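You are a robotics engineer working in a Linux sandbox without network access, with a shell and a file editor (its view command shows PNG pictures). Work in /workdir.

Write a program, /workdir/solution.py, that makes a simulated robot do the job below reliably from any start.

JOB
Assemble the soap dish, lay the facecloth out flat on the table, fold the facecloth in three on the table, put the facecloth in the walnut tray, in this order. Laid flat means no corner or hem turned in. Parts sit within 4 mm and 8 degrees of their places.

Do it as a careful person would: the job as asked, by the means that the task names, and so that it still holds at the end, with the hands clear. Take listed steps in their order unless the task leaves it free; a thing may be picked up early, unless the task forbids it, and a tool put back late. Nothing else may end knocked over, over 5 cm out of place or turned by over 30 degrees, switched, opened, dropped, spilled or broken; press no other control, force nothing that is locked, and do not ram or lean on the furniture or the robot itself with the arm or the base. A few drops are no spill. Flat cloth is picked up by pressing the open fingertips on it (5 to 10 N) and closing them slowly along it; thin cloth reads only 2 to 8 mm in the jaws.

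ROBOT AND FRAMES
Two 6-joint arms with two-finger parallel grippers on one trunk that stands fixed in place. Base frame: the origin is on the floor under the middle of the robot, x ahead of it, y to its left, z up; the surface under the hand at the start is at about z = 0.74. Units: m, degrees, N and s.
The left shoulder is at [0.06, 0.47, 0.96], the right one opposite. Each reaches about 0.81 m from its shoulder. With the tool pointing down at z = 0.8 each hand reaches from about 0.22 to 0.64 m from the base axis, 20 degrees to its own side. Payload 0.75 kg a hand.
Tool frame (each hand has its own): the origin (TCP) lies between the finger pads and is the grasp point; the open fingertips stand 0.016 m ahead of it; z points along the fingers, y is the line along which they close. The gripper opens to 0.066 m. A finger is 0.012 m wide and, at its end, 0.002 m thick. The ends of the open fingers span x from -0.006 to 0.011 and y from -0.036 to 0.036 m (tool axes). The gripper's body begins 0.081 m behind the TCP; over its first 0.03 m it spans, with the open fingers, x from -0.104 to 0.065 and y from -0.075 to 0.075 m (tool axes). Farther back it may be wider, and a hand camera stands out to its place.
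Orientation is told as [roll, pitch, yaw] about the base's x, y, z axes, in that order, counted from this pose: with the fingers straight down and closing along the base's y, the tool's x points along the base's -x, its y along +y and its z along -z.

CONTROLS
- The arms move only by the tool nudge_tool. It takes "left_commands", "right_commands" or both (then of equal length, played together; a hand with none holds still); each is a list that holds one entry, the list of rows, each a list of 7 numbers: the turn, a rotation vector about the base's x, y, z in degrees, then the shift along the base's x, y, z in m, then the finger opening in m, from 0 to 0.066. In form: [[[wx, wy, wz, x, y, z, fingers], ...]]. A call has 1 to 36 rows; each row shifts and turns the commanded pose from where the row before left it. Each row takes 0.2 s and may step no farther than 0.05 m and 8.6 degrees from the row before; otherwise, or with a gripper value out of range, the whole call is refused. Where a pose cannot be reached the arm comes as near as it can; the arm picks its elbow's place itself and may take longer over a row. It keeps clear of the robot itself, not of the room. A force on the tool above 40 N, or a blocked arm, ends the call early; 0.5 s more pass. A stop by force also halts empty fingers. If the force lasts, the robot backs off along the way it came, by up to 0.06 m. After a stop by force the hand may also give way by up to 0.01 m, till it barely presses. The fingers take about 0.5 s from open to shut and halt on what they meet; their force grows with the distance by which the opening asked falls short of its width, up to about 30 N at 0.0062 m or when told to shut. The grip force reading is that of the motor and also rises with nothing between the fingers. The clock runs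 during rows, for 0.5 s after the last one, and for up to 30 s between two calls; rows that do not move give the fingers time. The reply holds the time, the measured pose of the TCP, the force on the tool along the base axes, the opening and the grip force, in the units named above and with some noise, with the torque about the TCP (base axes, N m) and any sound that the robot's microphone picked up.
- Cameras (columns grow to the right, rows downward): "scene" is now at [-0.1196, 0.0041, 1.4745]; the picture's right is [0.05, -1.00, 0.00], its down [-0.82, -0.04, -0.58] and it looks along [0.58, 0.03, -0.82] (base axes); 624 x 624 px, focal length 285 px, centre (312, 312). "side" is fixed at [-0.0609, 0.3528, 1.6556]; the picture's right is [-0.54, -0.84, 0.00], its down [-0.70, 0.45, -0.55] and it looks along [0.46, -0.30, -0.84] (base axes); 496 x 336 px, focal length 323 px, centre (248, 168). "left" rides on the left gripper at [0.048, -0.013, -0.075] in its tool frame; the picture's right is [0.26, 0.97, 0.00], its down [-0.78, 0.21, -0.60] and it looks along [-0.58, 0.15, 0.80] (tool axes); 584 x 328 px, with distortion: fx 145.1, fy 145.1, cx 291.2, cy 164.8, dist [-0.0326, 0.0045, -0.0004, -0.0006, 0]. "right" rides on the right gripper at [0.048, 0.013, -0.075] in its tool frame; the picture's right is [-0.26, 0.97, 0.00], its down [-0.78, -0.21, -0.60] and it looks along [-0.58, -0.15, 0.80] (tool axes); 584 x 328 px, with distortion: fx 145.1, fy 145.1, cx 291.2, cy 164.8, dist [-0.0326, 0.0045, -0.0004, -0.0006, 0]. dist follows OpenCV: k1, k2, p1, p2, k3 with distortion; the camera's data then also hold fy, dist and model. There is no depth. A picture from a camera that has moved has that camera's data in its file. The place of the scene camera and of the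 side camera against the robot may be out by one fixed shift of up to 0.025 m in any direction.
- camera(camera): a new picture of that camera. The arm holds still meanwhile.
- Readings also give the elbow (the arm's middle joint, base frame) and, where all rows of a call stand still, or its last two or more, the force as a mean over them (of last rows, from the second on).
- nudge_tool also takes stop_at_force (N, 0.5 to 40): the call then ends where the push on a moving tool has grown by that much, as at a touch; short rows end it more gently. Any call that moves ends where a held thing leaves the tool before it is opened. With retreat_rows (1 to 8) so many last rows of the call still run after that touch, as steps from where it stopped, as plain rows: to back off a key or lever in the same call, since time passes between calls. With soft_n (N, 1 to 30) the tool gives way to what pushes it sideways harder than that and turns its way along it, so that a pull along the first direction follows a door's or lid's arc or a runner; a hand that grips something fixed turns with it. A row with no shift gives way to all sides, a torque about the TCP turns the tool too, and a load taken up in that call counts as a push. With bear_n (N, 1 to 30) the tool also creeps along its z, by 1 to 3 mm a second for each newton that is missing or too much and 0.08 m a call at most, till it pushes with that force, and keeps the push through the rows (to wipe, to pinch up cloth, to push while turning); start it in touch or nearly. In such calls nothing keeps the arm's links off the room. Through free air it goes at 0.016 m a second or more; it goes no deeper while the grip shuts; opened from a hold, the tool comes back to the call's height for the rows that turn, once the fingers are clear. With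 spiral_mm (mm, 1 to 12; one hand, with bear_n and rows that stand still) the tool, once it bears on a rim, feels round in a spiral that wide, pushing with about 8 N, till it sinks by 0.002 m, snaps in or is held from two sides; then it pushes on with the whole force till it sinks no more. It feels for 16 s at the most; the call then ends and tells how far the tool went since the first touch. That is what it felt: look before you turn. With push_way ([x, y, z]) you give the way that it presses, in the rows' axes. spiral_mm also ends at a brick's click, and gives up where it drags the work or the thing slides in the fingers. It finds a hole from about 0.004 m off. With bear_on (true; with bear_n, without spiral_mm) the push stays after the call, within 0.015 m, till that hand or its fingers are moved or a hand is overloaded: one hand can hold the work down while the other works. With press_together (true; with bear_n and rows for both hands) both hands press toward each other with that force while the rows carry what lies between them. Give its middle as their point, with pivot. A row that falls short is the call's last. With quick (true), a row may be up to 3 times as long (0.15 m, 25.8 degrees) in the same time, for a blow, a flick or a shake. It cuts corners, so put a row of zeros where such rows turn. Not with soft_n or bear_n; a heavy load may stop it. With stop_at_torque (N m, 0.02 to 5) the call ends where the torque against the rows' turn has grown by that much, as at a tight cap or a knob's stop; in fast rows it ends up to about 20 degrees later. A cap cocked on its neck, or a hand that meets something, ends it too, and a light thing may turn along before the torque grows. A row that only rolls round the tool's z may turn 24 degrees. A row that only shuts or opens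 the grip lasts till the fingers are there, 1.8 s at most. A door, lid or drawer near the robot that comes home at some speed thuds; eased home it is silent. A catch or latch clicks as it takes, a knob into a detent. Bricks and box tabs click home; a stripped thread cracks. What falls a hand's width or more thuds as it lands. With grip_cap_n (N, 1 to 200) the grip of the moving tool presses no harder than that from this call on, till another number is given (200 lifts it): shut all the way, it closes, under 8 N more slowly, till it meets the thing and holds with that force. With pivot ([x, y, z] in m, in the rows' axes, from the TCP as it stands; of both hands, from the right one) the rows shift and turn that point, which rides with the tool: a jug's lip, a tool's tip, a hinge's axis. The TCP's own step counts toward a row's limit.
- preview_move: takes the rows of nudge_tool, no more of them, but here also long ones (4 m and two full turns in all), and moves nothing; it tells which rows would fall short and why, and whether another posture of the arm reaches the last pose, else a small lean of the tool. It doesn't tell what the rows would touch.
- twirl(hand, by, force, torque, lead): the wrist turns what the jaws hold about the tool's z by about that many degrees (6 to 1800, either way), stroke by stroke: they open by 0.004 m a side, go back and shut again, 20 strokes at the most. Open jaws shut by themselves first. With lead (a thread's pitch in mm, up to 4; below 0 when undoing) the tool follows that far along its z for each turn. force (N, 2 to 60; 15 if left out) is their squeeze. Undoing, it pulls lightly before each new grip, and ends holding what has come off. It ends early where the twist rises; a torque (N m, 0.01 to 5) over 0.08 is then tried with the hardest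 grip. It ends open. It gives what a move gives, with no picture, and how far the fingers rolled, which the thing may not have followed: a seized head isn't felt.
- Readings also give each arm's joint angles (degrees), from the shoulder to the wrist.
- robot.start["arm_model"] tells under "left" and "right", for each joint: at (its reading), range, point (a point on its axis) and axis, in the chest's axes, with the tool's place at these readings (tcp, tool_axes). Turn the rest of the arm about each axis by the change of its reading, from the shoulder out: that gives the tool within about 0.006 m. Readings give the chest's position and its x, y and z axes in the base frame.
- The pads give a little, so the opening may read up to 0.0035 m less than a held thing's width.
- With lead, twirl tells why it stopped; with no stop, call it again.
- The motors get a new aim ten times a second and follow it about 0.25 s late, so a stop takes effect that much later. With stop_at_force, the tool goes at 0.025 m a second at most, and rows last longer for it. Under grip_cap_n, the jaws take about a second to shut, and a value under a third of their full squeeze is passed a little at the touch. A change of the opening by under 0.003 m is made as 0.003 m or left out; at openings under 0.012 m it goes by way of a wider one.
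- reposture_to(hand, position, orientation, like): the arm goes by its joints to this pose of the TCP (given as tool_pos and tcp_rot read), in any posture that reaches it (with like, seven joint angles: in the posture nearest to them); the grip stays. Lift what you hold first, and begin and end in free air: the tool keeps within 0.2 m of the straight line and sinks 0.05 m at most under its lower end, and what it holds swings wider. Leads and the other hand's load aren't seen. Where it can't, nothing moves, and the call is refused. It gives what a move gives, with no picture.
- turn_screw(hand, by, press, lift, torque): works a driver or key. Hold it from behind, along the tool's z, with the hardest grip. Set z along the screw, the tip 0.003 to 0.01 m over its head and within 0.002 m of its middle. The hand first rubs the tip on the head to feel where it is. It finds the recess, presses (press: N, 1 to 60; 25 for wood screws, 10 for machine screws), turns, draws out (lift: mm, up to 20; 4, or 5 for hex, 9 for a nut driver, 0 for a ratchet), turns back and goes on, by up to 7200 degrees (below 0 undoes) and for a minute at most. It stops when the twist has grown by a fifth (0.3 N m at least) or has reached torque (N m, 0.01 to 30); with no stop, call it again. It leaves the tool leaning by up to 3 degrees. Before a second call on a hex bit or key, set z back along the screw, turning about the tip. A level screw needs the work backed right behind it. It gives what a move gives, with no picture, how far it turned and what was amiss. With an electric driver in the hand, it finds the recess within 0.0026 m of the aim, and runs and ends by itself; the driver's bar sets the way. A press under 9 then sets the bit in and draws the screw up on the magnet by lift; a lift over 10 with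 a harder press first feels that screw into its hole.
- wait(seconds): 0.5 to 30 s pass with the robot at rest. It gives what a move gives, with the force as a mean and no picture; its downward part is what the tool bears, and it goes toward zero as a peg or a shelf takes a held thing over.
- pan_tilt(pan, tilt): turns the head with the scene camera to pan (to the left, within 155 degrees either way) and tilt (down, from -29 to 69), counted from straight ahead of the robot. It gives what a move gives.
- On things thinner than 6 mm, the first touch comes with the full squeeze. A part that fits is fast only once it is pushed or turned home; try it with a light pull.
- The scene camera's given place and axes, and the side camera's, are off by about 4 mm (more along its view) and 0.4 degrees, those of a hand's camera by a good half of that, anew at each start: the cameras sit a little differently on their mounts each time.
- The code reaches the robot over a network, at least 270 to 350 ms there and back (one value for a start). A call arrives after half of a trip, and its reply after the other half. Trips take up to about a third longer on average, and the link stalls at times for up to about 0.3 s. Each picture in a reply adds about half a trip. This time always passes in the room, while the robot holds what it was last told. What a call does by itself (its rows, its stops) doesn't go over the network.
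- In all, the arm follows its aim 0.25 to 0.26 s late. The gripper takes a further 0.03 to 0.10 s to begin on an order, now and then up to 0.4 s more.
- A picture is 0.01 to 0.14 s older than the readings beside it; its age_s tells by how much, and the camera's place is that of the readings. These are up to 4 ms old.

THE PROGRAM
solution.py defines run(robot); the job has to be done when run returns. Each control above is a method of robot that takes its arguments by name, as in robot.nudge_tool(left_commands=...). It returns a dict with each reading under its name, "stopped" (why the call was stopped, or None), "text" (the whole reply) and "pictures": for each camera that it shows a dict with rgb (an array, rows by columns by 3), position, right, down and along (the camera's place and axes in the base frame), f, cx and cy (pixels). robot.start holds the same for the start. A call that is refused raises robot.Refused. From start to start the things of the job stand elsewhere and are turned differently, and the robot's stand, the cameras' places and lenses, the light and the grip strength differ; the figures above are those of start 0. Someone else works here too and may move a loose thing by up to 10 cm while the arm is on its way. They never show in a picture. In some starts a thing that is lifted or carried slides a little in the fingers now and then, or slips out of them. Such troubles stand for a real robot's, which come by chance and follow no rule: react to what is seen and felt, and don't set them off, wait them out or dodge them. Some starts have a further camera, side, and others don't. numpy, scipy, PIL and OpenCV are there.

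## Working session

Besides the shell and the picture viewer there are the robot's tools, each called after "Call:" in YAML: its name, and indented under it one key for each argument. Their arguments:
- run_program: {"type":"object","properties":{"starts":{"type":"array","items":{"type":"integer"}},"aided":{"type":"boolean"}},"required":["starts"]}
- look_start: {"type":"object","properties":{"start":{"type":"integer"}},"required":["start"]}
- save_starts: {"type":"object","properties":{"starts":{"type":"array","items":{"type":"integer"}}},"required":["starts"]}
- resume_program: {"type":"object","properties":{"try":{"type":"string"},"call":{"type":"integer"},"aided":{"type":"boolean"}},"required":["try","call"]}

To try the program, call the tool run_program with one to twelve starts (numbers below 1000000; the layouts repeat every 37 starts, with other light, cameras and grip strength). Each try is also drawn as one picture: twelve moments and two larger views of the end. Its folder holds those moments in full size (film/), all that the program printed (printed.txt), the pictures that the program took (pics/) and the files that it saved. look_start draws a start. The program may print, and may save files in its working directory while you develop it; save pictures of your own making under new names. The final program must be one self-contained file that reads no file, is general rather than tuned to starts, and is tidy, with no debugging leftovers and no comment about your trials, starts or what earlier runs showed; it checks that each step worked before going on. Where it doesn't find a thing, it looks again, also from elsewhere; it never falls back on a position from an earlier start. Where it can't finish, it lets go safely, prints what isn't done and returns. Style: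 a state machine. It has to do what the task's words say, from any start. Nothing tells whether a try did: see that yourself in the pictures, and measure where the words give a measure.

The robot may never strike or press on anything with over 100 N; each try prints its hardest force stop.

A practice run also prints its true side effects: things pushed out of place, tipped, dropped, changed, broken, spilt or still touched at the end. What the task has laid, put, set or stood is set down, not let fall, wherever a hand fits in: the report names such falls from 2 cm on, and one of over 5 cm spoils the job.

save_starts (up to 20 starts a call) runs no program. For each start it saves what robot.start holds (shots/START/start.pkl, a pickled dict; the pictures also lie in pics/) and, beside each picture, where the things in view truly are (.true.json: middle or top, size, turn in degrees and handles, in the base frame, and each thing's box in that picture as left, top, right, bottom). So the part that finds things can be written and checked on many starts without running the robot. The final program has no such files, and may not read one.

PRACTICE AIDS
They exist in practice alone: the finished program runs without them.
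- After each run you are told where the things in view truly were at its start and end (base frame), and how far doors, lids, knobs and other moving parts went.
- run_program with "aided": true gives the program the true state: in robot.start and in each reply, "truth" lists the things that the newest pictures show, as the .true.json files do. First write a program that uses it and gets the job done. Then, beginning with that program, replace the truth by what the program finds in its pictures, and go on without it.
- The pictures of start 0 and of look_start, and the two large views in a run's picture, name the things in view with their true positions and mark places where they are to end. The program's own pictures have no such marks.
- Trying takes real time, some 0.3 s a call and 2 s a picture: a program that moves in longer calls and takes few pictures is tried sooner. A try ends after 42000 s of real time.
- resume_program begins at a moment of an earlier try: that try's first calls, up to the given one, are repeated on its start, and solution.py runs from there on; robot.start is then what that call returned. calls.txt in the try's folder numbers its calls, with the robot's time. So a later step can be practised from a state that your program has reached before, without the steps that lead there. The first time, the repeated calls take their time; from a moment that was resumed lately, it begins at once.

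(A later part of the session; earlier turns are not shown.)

View /workdir/view/s.png

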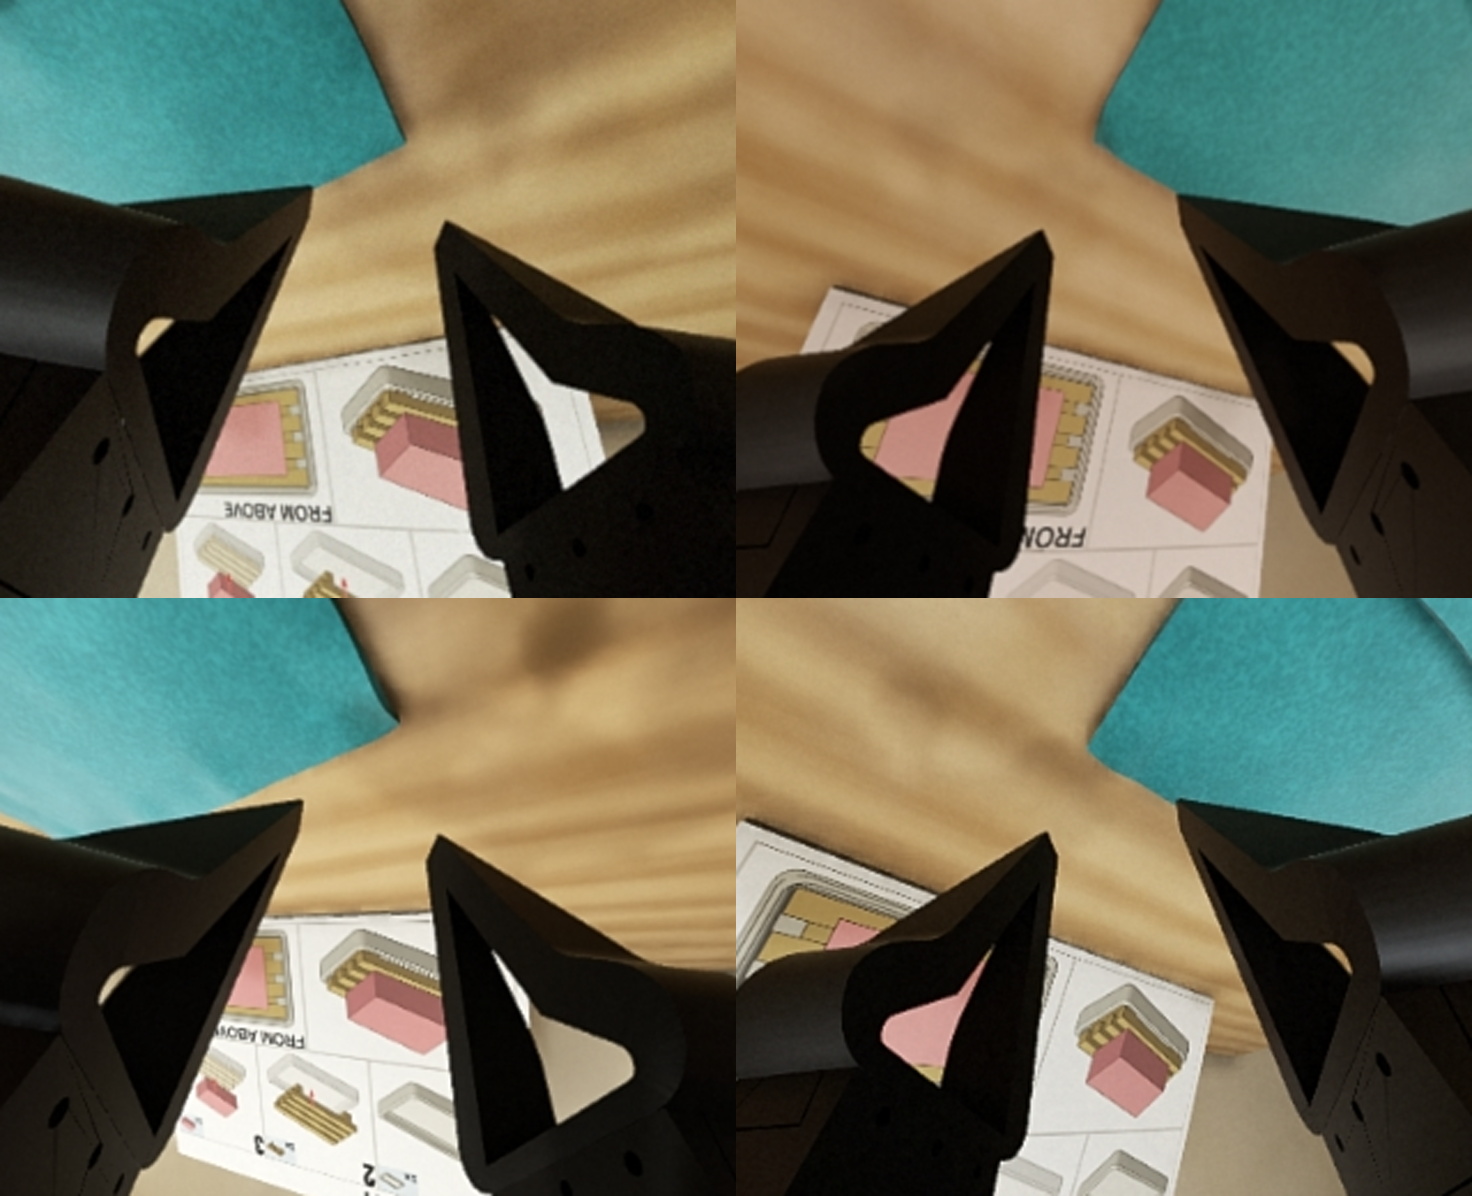

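Call:
run_program:
  starts: [248,249,250,251,252,253,254,255,256,257,258,259]

```text
start 248: the program ran to its end; ended at 430 s after 174 calls; force stops 0; side effects: none; picture: runs/061_start248/film.png
truly, at the start (base frame, m): china soap dish middle [0.306, 0.197, 0.755], turned 2.0 degrees; bamboo soap rack middle [0.302, 0.297, 0.756], turned 2.0 degrees; pink rose soap middle [0.298, 0.385, 0.758], turned 2.0 degrees; facecloth middle [0.533, 0.27, 0.758], its own corners [[0.654, 0.251, 0.743], [0.533, 0.307, 0.743], [0.542, 0.342, 0.763], [0.498, 0.138, 0.743]], 33% lying open; table top [0.588, -0.178, 0.74], turned 90.0 degrees; walnut tray top [0.389, -0.384, 0.746], turned 104.0 degrees; grey soap tray middle [0.302, 0.285, 0.746], turned -88.0 degrees
truly, at the end (base frame, m): china soap dish middle [0.306, 0.195, 0.755], turned 2.0 degrees; bamboo soap rack middle [0.304, 0.195, 0.762], turned 2.0 degrees; pink rose soap middle [0.305, 0.195, 0.785], turned 2.0 degrees; facecloth middle [0.403, -0.392, 0.755], its own corners [[0.514, -0.305, 0.755], [0.257, -0.407, 0.754], [0.297, -0.492, 0.767], [0.548, -0.388, 0.772]], 35% lying open; table top [0.588, -0.178, 0.74], turned 90.0 degrees; walnut tray top [0.389, -0.384, 0.746], turned 104.0 degrees; walnut tray middle [0.389, -0.384, 0.753], turned -76.0 degrees
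The job is done.

start 249: the program ran to its end; ended at 413 s after 165 calls; force stops 0; side effects: none; picture: runs/061_start249/film.png
truly, at the start (base frame, m): china soap dish middle [0.257, 0.184, 0.755], turned 4.0 degrees; bamboo soap rack middle [0.25, 0.284, 0.756], turned 4.0 degrees; pink rose soap middle [0.243, 0.371, 0.758], turned 4.0 degrees; facecloth middle [0.517, 0.257, 0.76], its own corners [[0.614, 0.28, 0.756], [0.512, 0.312, 0.743], [0.532, 0.344, 0.766], [0.456, 0.144, 0.743]], 28% lying open; table top [0.538, -0.178, 0.74], turned 90.0 degrees; walnut tray top [0.4, -0.416, 0.746], turned 66.0 degrees; grey soap tray middle [0.251, 0.272, 0.746], turned -86.0 degrees; walnut tray middle [0.4, -0.416, 0.753], turned -114.0 degrees
truly, at the end (base frame, m): china soap dish middle [0.257, 0.182, 0.755], turned 5.0 degrees; bamboo soap rack middle [0.259, 0.182, 0.762], turned 5.0 degrees; pink rose soap middle [0.259, 0.182, 0.785], turned 4.0 degrees; facecloth middle [0.404, -0.416, 0.756], its own corners [[0.544, -0.426, 0.755], [0.289, -0.33, 0.756], [0.251, -0.405, 0.766], [0.504, -0.516, 0.769]], 36% lying open; table top [0.538, -0.178, 0.74], turned 90.0 degrees; walnut tray top [0.4, -0.416, 0.746], turned 66.0 degrees; walnut tray middle [0.4, -0.416, 0.753], turned -114.0 degrees
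The job is done.

start 250: the program ran to its end; ended at 378 s after 149 calls; force stops 0; side effects: none; picture: runs/061_start250/film.png
truly, at the start (base frame, m): china soap dish middle [0.279, 0.226, 0.755], turned 0.0 degrees; bamboo soap rack middle [0.28, 0.326, 0.756], turned 0.0 degrees; pink rose soap middle [0.28, 0.414, 0.758], turned 0.0 degrees; facecloth middle [0.537, 0.338, 0.758], its own corners [[0.631, 0.299, 0.761], [0.557, 0.382, 0.743], [0.585, 0.408, 0.765], [0.471, 0.233, 0.743]], 32% lying open; table top [0.588, -0.129, 0.74], turned 90.0 degrees; walnut tray top [0.449, -0.358, 0.746], turned 91.0 degrees; grey soap tray middle [0.28, 0.314, 0.746], turned -90.0 degrees; walnut tray middle [0.449, -0.358, 0.753], turned -89.0 degrees
truly, at the end (base frame, m): china soap dish middle [0.279, 0.223, 0.755], turned 0.0 degrees; bamboo soap rack middle [0.28, 0.223, 0.762], turned -1.0 degrees; pink rose soap middle [0.279, 0.222, 0.785], turned 0.0 degrees; facecloth middle [0.454, -0.364, 0.756], its own corners [[0.588, -0.31, 0.757], [0.314, -0.33, 0.756], [0.312, -0.422, 0.762], [0.585, -0.408, 0.774]], 36% lying open; table top [0.588, -0.129, 0.74], turned 90.0 degrees; walnut tray top [0.449, -0.358, 0.746], turned 91.0 degrees
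The job is done.

start 251: the program ran to its end; ended at 382 s after 161 calls; force stops 0; side effects: none; picture: runs/061_start251/film.png
truly, at the start (base frame, m): china soap dish middle [0.314, 0.25, 0.755], turned 6.0 degrees; bamboo soap rack middle [0.304, 0.349, 0.756], turned 6.0 degrees; pink rose soap middle [0.295, 0.437, 0.758], turned 6.0 degrees; facecloth middle [0.529, 0.305, 0.757], its own corners [[0.645, 0.312, 0.747], [0.533, 0.352, 0.743], [0.531, 0.374, 0.762], [0.451, 0.163, 0.744]], 36% lying open; table top [0.588, -0.129, 0.74], turned 90.0 degrees; walnut tray top [0.42, -0.356, 0.746], turned 81.0 degrees; grey soap tray middle [0.305, 0.337, 0.746], turned -84.0 degrees; walnut tray middle [0.42, -0.356, 0.753], turned -99.0 degrees
truly, at the end (base frame, m): china soap dish middle [0.314, 0.248, 0.755], turned 6.0 degrees; bamboo soap rack middle [0.315, 0.248, 0.762], turned 6.0 degrees; pink rose soap middle [0.314, 0.248, 0.785], turned 5.0 degrees; facecloth middle [0.424, -0.352, 0.755], its own corners [[0.552, -0.414, 0.767], [0.279, -0.376, 0.768], [0.29, -0.293, 0.755], [0.559, -0.332, 0.768]], 34% lying open; table top [0.588, -0.129, 0.74], turned 90.0 degrees; walnut tray top [0.42, -0.356, 0.746], turned 81.0 degrees
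The job is done.

start 252: the program ran to its end; ended at 391 s after 163 calls; force stops 0; side effects: none; picture: runs/061_start252/film.png
truly, at the start (base frame, m): china soap dish middle [0.317, 0.227, 0.755], turned 0.0 degrees; bamboo soap rack middle [0.317, 0.327, 0.756], turned 0.0 degrees; pink rose soap middle [0.316, 0.415, 0.758], turned 0.0 degrees; facecloth middle [0.51, 0.358, 0.757], its own corners [[0.623, 0.335, 0.745], [0.528, 0.402, 0.743], [0.49, 0.491, 0.768], [0.402, 0.239, 0.743]], 37% lying open; table top [0.588, -0.129, 0.74], turned 90.0 degrees; walnut tray top [0.407, -0.363, 0.746], turned 70.0 degrees; grey soap tray middle [0.317, 0.315, 0.746], turned -90.0 degrees
truly, at the end (base frame, m): china soap dish middle [0.318, 0.224, 0.755], turned 1.0 degrees; bamboo soap rack middle [0.317, 0.223, 0.762], turned 1.0 degrees; pink rose soap middle [0.318, 0.223, 0.785], turned 1.0 degrees; facecloth middle [0.406, -0.365, 0.755], its own corners [[0.549, -0.363, 0.756], [0.283, -0.287, 0.757], [0.258, -0.369, 0.76], [0.519, -0.452, 0.767]], 34% lying open; table top [0.588, -0.129, 0.74], turned 90.0 degrees; walnut tray top [0.407, -0.363, 0.746], turned 70.0 degrees
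The job is done.

start 253: the program ran to its end; ended at 364 s after 149 calls; force stops 0; side effects: none; picture: runs/061_start253/film.png
truly, at the start (base frame, m): china soap dish middle [0.32, 0.24, 0.755], turned 6.0 degrees; bamboo soap rack middle [0.31, 0.339, 0.756], turned 6.0 degrees; pink rose soap middle [0.301, 0.427, 0.758], turned 6.0 degrees; facecloth middle [0.561, 0.348, 0.758], its own corners [[0.685, 0.292, 0.743], [0.577, 0.383, 0.742], [0.595, 0.417, 0.763], [0.498, 0.233, 0.743]], 36% lying open; table top [0.588, -0.129, 0.74], turned 90.0 degrees; walnut tray top [0.424, -0.38, 0.746], turned 92.0 degrees; grey soap tray middle [0.311, 0.327, 0.746], turned -84.0 degrees; walnut tray middle [0.424, -0.38, 0.753], turned -88.0 degrees
truly, at the end (base frame, m): china soap dish middle [0.321, 0.237, 0.755], turned 6.0 degrees; bamboo soap rack middle [0.32, 0.237, 0.762], turned 6.0 degrees; pink rose soap middle [0.321, 0.236, 0.785], turned 6.0 degrees; facecloth middle [0.421, -0.367, 0.757], its own corners [[0.554, -0.331, 0.768], [0.283, -0.329, 0.769], [0.286, -0.417, 0.763], [0.558, -0.42, 0.762]], 32% lying open; table top [0.588, -0.129, 0.74], turned 90.0 degrees; walnut tray top [0.424, -0.38, 0.746], turned 92.0 degrees
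The job is done.

start 254: the program ran to its end; ended at 393 s after 160 calls; force stops 0; side effects: none; picture: runs/061_start254/film.png
truly, at the start (base frame, m): china soap dish middle [0.316, 0.147, 0.755], turned 1.0 degrees; bamboo soap rack middle [0.315, 0.247, 0.756], turned 1.0 degrees; pink rose soap middle [0.323, 0.337, 0.758], turned 174.0 degrees; facecloth middle [0.54, 0.291, 0.758], its own corners [[0.658, 0.28, 0.753], [0.551, 0.336, 0.743], [0.551, 0.375, 0.758], [0.487, 0.166, 0.743]], 34% lying open; table top [0.588, -0.178, 0.74], turned 90.0 degrees; walnut tray top [0.422, -0.424, 0.746], turned 100.0 degrees; grey soap tray middle [0.315, 0.235, 0.746], turned -89.0 degrees
truly, at the end (base frame, m): china soap dish middle [0.316, 0.144, 0.755], turned 1.0 degrees; bamboo soap rack middle [0.315, 0.143, 0.762], turned 1.0 degrees; pink rose soap middle [0.315, 0.142, 0.785], turned -179.0 degrees; facecloth middle [0.423, -0.422, 0.757], its own corners [[0.553, -0.378, 0.775], [0.286, -0.42, 0.769], [0.295, -0.497, 0.749], [0.563, -0.466, 0.766]], 35% lying open; table top [0.588, -0.178, 0.74], turned 90.0 degrees; walnut tray top [0.422, -0.424, 0.746], turned 100.0 degrees; walnut tray middle [0.422, -0.424, 0.753], turned -80.0 degrees
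The job is done.

start 255: the program ran to its end; ended at 418 s after 172 calls; force stops 0; side effects: none; picture: runs/061_start255/film.png
truly, at the start (base frame, m): china soap dish middle [0.301, 0.122, 0.755], turned -3.0 degrees; bamboo soap rack middle [0.306, 0.222, 0.756], turned -3.0 degrees; pink rose soap middle [0.311, 0.31, 0.758], turned -3.0 degrees; facecloth middle [0.575, 0.23, 0.757], its own corners [[0.686, 0.205, 0.743], [0.592, 0.275, 0.743], [0.529, 0.365, 0.761], [0.475, 0.108, 0.744]], 40% lying open; table top [0.588, -0.229, 0.74], turned 90.0 degrees; walnut tray top [0.387, -0.428, 0.746], turned 88.0 degrees; grey soap tray middle [0.306, 0.21, 0.746], turned -93.0 degrees; walnut tray middle [0.387, -0.428, 0.753], turned -92.0 degrees
truly, at the end (base frame, m): china soap dish middle [0.301, 0.118, 0.755], turned -3.0 degrees; bamboo soap rack middle [0.299, 0.118, 0.762], turned -3.0 degrees; pink rose soap middle [0.301, 0.118, 0.785], turned -3.0 degrees; facecloth middle [0.382, -0.433, 0.757], its own corners [[0.513, -0.393, 0.771], [0.237, -0.409, 0.756], [0.244, -0.5, 0.757], [0.516, -0.481, 0.749]], 36% lying open; table top [0.588, -0.229, 0.74], turned 90.0 degrees; walnut tray top [0.387, -0.428, 0.746], turned 88.0 degrees; walnut tray middle [0.387, -0.428, 0.753], turned -92.0 degrees
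The job is done.

start 256: the program ran to its end; ended at 419 s after 174 calls; force stops 0; side effects: none; picture: runs/061_start256/film.png
truly, at the start (base frame, m): china soap dish middle [0.279, 0.247, 0.755], turned -5.0 degrees; bamboo soap rack middle [0.289, 0.346, 0.756], turned -5.0 degrees; pink rose soap middle [0.265, 0.428, 0.758], turned 177.0 degrees; facecloth middle [0.567, 0.328, 0.757], its own corners [[0.676, 0.285, 0.743], [0.581, 0.365, 0.742], [0.598, 0.399, 0.76], [0.506, 0.217, 0.743]], 35% lying open; table top [0.588, -0.128, 0.74], turned 90.0 degrees; walnut tray top [0.394, -0.366, 0.746], turned 99.0 degrees; grey soap tray middle [0.288, 0.335, 0.746], turned -95.0 degrees; walnut tray middle [0.394, -0.366, 0.753], turned -81.0 degrees
truly, at the end (base frame, m): china soap dish middle [0.279, 0.243, 0.755], turned -5.0 degrees; bamboo soap rack middle [0.278, 0.242, 0.762], turned -5.0 degrees; pink rose soap middle [0.277, 0.241, 0.785], turned 175.0 degrees; facecloth middle [0.392, -0.37, 0.755], its own corners [[0.516, -0.304, 0.757], [0.249, -0.361, 0.762], [0.274, -0.458, 0.758], [0.535, -0.396, 0.769]], 36% lying open; table top [0.588, -0.128, 0.74], turned 90.0 degrees; walnut tray top [0.394, -0.366, 0.746], turned 99.0 degrees
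The job is done.

start 257: the program ran to its end; ended at 468 s after 191 calls; force stops 0; side effects: none; picture: runs/061_start257/film.png
truly, at the start (base frame, m): china soap dish middle [0.289, 0.205, 0.755], turned -2.0 degrees; bamboo soap rack middle [0.3, 0.311, 0.756], turned 7.0 degrees; pink rose soap middle [0.306, 0.4, 0.758], turned -8.0 degrees; facecloth middle [0.505, 0.297, 0.758], its own corners [[0.616, 0.278, 0.744], [0.516, 0.345, 0.743], [0.511, 0.346, 0.759], [0.409, 0.171, 0.743]], 35% lying open; table top [0.588, -0.129, 0.74], turned 90.0 degrees; walnut tray top [0.415, -0.338, 0.746], turned 83.0 degrees; grey soap tray middle [0.293, 0.293, 0.746], turned -92.0 degrees; walnut tray middle [0.415, -0.338, 0.753], turned -97.0 degrees
truly, at the end (base frame, m): china soap dish middle [0.289, 0.201, 0.755], turned -2.0 degrees; bamboo soap rack middle [0.288, 0.202, 0.762], turned -1.0 degrees; pink rose soap middle [0.29, 0.201, 0.785], turned -2.0 degrees; facecloth middle [0.41, -0.332, 0.757], its own corners [[0.544, -0.311, 0.776], [0.27, -0.291, 0.762], [0.266, -0.376, 0.752], [0.535, -0.398, 0.749]], 34% lying open; table top [0.588, -0.129, 0.74], turned 90.0 degrees; walnut tray top [0.415, -0.338, 0.746], turned 83.0 degrees
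The job is done.

start 258: the program ran to its end; ended at 488 s after 186 calls; force stops 0; side effects: none; picture: runs/061_start258/film.png
truly, at the start (base frame, m): china soap dish middle [0.316, 0.133, 0.755], turned 2.0 degrees; bamboo soap rack middle [0.312, 0.233, 0.756], turned 2.0 degrees; pink rose soap middle [0.329, 0.307, 0.758], turned 173.0 degrees; facecloth middle [0.533, 0.188, 0.757], its own corners [[0.643, 0.183, 0.763], [0.55, 0.234, 0.743], [0.548, 0.276, 0.758], [0.451, 0.067, 0.743]], 35% lying open; table top [0.588, -0.228, 0.74], turned 90.0 degrees; walnut tray top [0.4, -0.416, 0.746], turned 99.0 degrees; grey soap tray middle [0.313, 0.221, 0.746], turned -88.0 degrees; walnut tray middle [0.4, -0.416, 0.753], turned -81.0 degrees
truly, at the end (base frame, m): china soap dish middle [0.316, 0.131, 0.755], turned 2.0 degrees; bamboo soap rack middle [0.314, 0.131, 0.762], turned 2.0 degrees; pink rose soap middle [0.315, 0.13, 0.785], turned -178.0 degrees; facecloth middle [0.4, -0.422, 0.755], its own corners [[0.273, -0.499, 0.768], [0.539, -0.448, 0.763], [0.527, -0.359, 0.757], [0.257, -0.412, 0.759]], 35% lying open; table top [0.588, -0.228, 0.74], turned 90.0 degrees; walnut tray top [0.4, -0.416, 0.746], turned 99.0 degrees; walnut tray middle [0.4, -0.416, 0.753], turned -81.0 degrees
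The job is done.

start 259: the program ran to its end; ended at 386 s after 162 calls; force stops 0; side effects: none; picture: runs/061_start259/film.png
truly, at the start (base frame, m): china soap dish middle [0.283, 0.198, 0.755], turned -1.0 degrees; bamboo soap rack middle [0.284, 0.298, 0.756], turned -1.0 degrees; pink rose soap middle [0.285, 0.386, 0.758], turned -1.0 degrees; facecloth middle [0.536, 0.316, 0.757], its own corners [[0.64, 0.279, 0.753], [0.553, 0.354, 0.742], [0.555, 0.388, 0.756], [0.485, 0.198, 0.743]], 35% lying open; table top [0.588, -0.129, 0.74], turned 90.0 degrees; walnut tray top [0.416, -0.32, 0.746], turned 74.0 degrees; grey soap tray middle [0.284, 0.286, 0.746], turned -91.0 degrees; walnut tray middle [0.416, -0.32, 0.753], turned -106.0 degrees
truly, at the end (base frame, m): china soap dish middle [0.283, 0.196, 0.755], turned 0.0 degrees; bamboo soap rack middle [0.284, 0.197, 0.762], turned 0.0 degrees; pink rose soap middle [0.282, 0.196, 0.785], turned 0.0 degrees; facecloth middle [0.42, -0.312, 0.757], its own corners [[0.525, -0.412, 0.759], [0.272, -0.313, 0.77], [0.293, -0.232, 0.758], [0.551, -0.331, 0.774]], 35% lying open; table top [0.588, -0.129, 0.74], turned 90.0 degrees; walnut tray top [0.416, -0.32, 0.746], turned 74.0 degrees
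The job is done.
```

```bash
cd /workdir; head -20 runs/060_start239/calls.txt | cut -c1-220; for d in runs/060_*; do echo $d $(grep -c . $d/calls.txt) $(grep -i -c "stop" $d/calls.txt); done
```

```text
1 5.4 s nudge_tool
2 5.7 s camera
3 18.2 s nudge_tool
4 18.6 s camera
5 19.1 s camera
6 22.6 s nudge_tool
7 22.9 s camera
8 23.5 s camera
9 27.3 s nudge_tool
10 27.6 s camera
11 34.3 s nudge_tool
12 34.7 s camera
13 41.3 s nudge_tool
14 41.7 s camera
15 54.2 s nudge_tool
16 55.5 s wait
17 56.1 s camera
18 57.9 s nudge_tool
19 59.4 s wait
20 59.8 s camera
runs/060_start236 160 0
runs/060_start237 175 0
runs/060_start238 149 0
runs/060_start239 219 0
runs/060_start240 153 0
runs/060_start241 149 0
runs/060_start242 175 0
runs/060_start243 149 0
runs/060_start244 162 0
runs/060_start245 198 0
runs/060_start246 152 0
runs/060_start247 160 0
```

```bash
cd /workdir; python3 dev/t_final.py 061 0 6; cp view/s.png view/f1.png; python3 dev/t_final.py 061 6 12; cp view/s.png view/f2.png
```

```text
(no output)
```

View /workdir/view/f1.png

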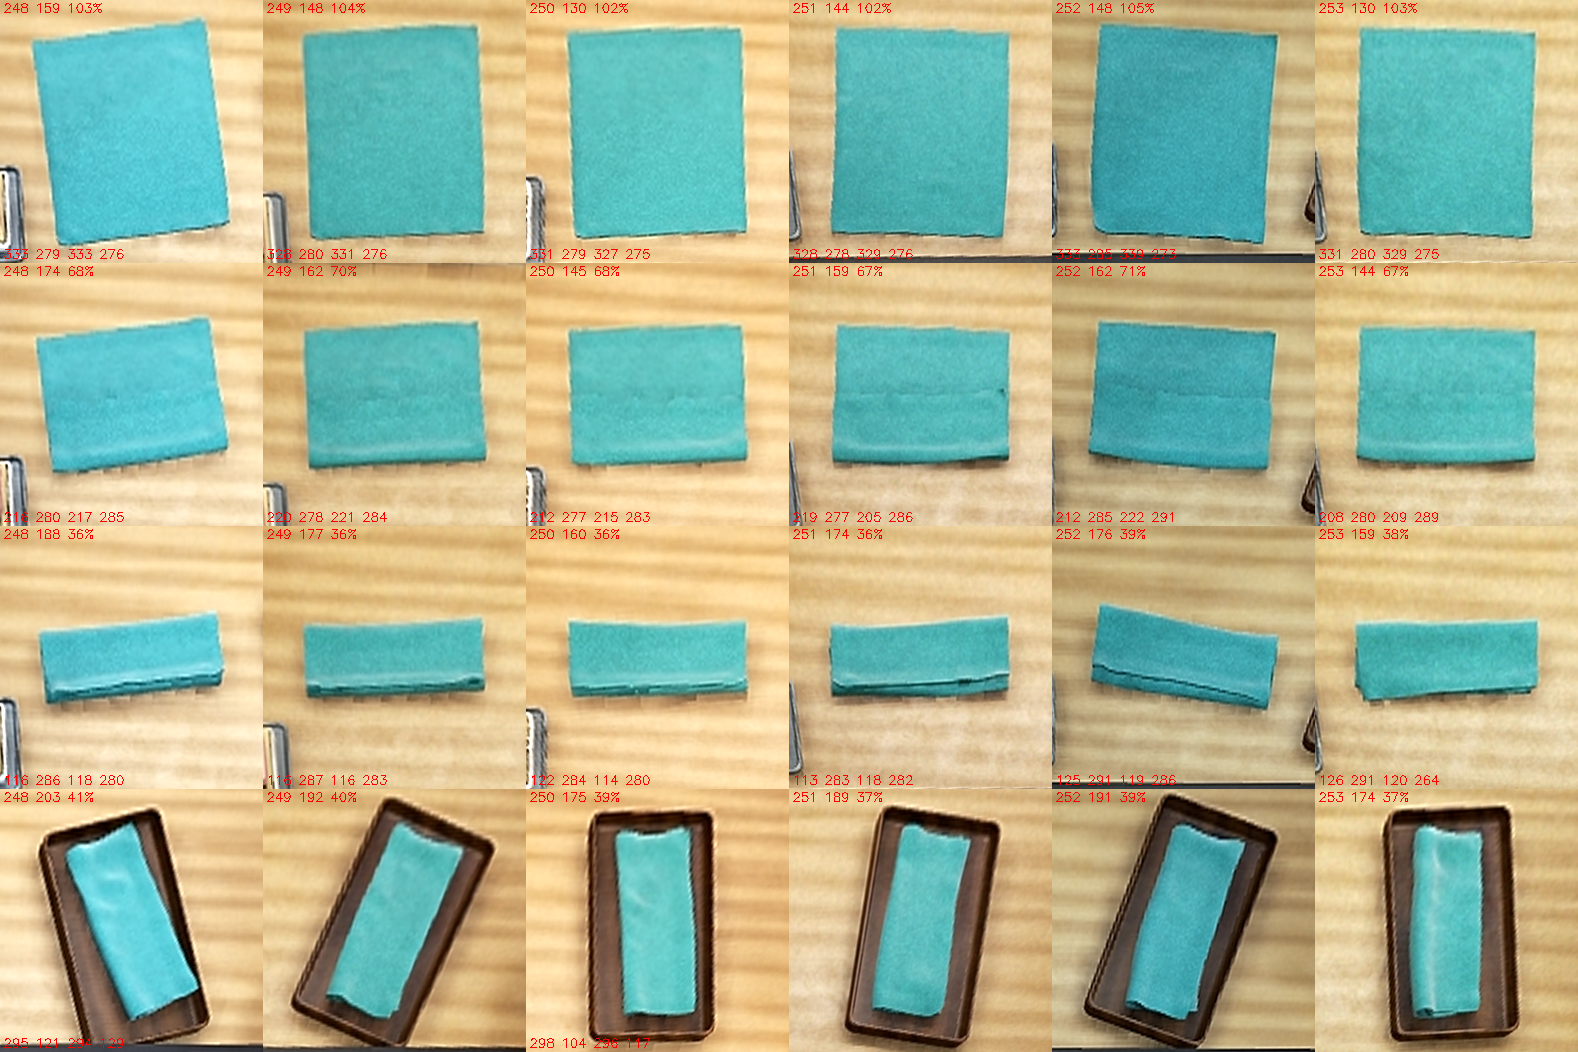

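View /workdir/view/f2.png

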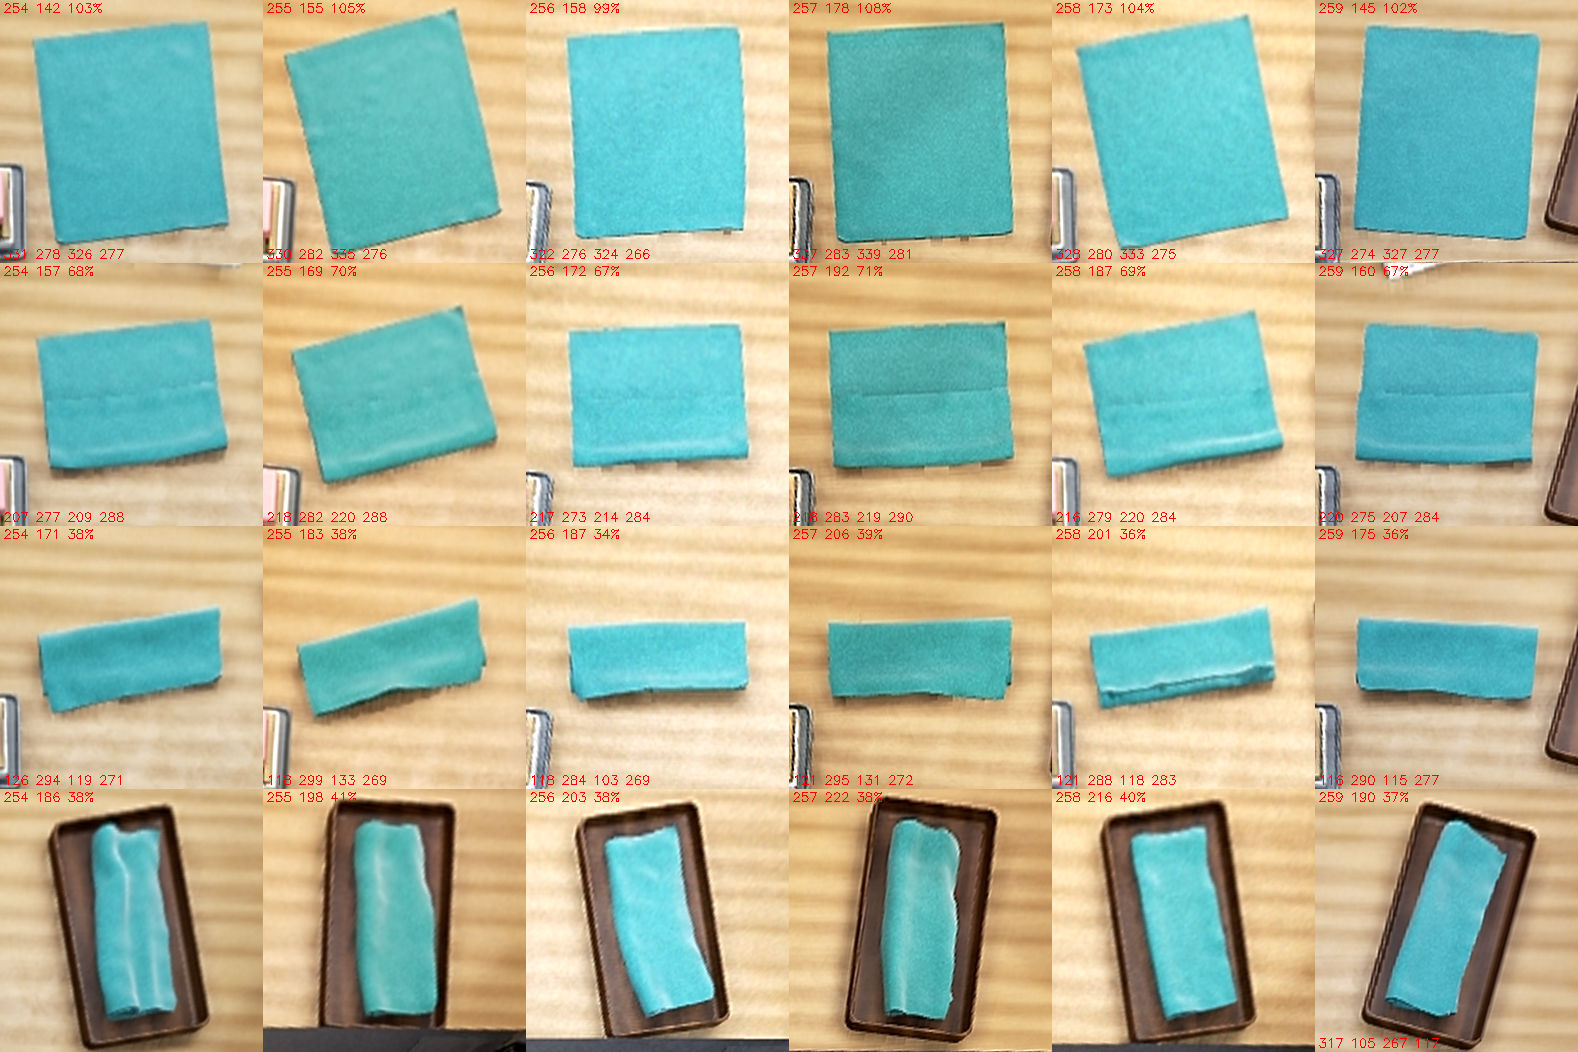

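```bash
cd /workdir; python3 - <<'EOF'
import cv2,glob,numpy as np
ims=[]
for s,k in ((252,148),(256,158),(257,178)):
    fs=sorted(glob.glob(f'runs/061_start{s}/pics/*.png'))
    sel=[f for f in fs if k<int(f.split('/')[-1][:3])<k+6]
    print(sel)
    ims.append(np.hstack([cv2.resize(cv2.imread(f)[20:220,130:450],None,fx=2.2,fy=2.2,interpolation=cv2.INTER_CUBIC) for f in sel]))
cv2.imwrite('view/s.png',np.vstack(ims))
EOF
```

```text
['runs/061_start252/pics/150_left.png', 'runs/061_start252/pics/151_right.png']
['runs/061_start256/pics/160_left.png', 'runs/061_start256/pics/161_right.png']
['runs/061_start257/pics/180_left.png', 'runs/061_start257/pics/181_right.png']
```

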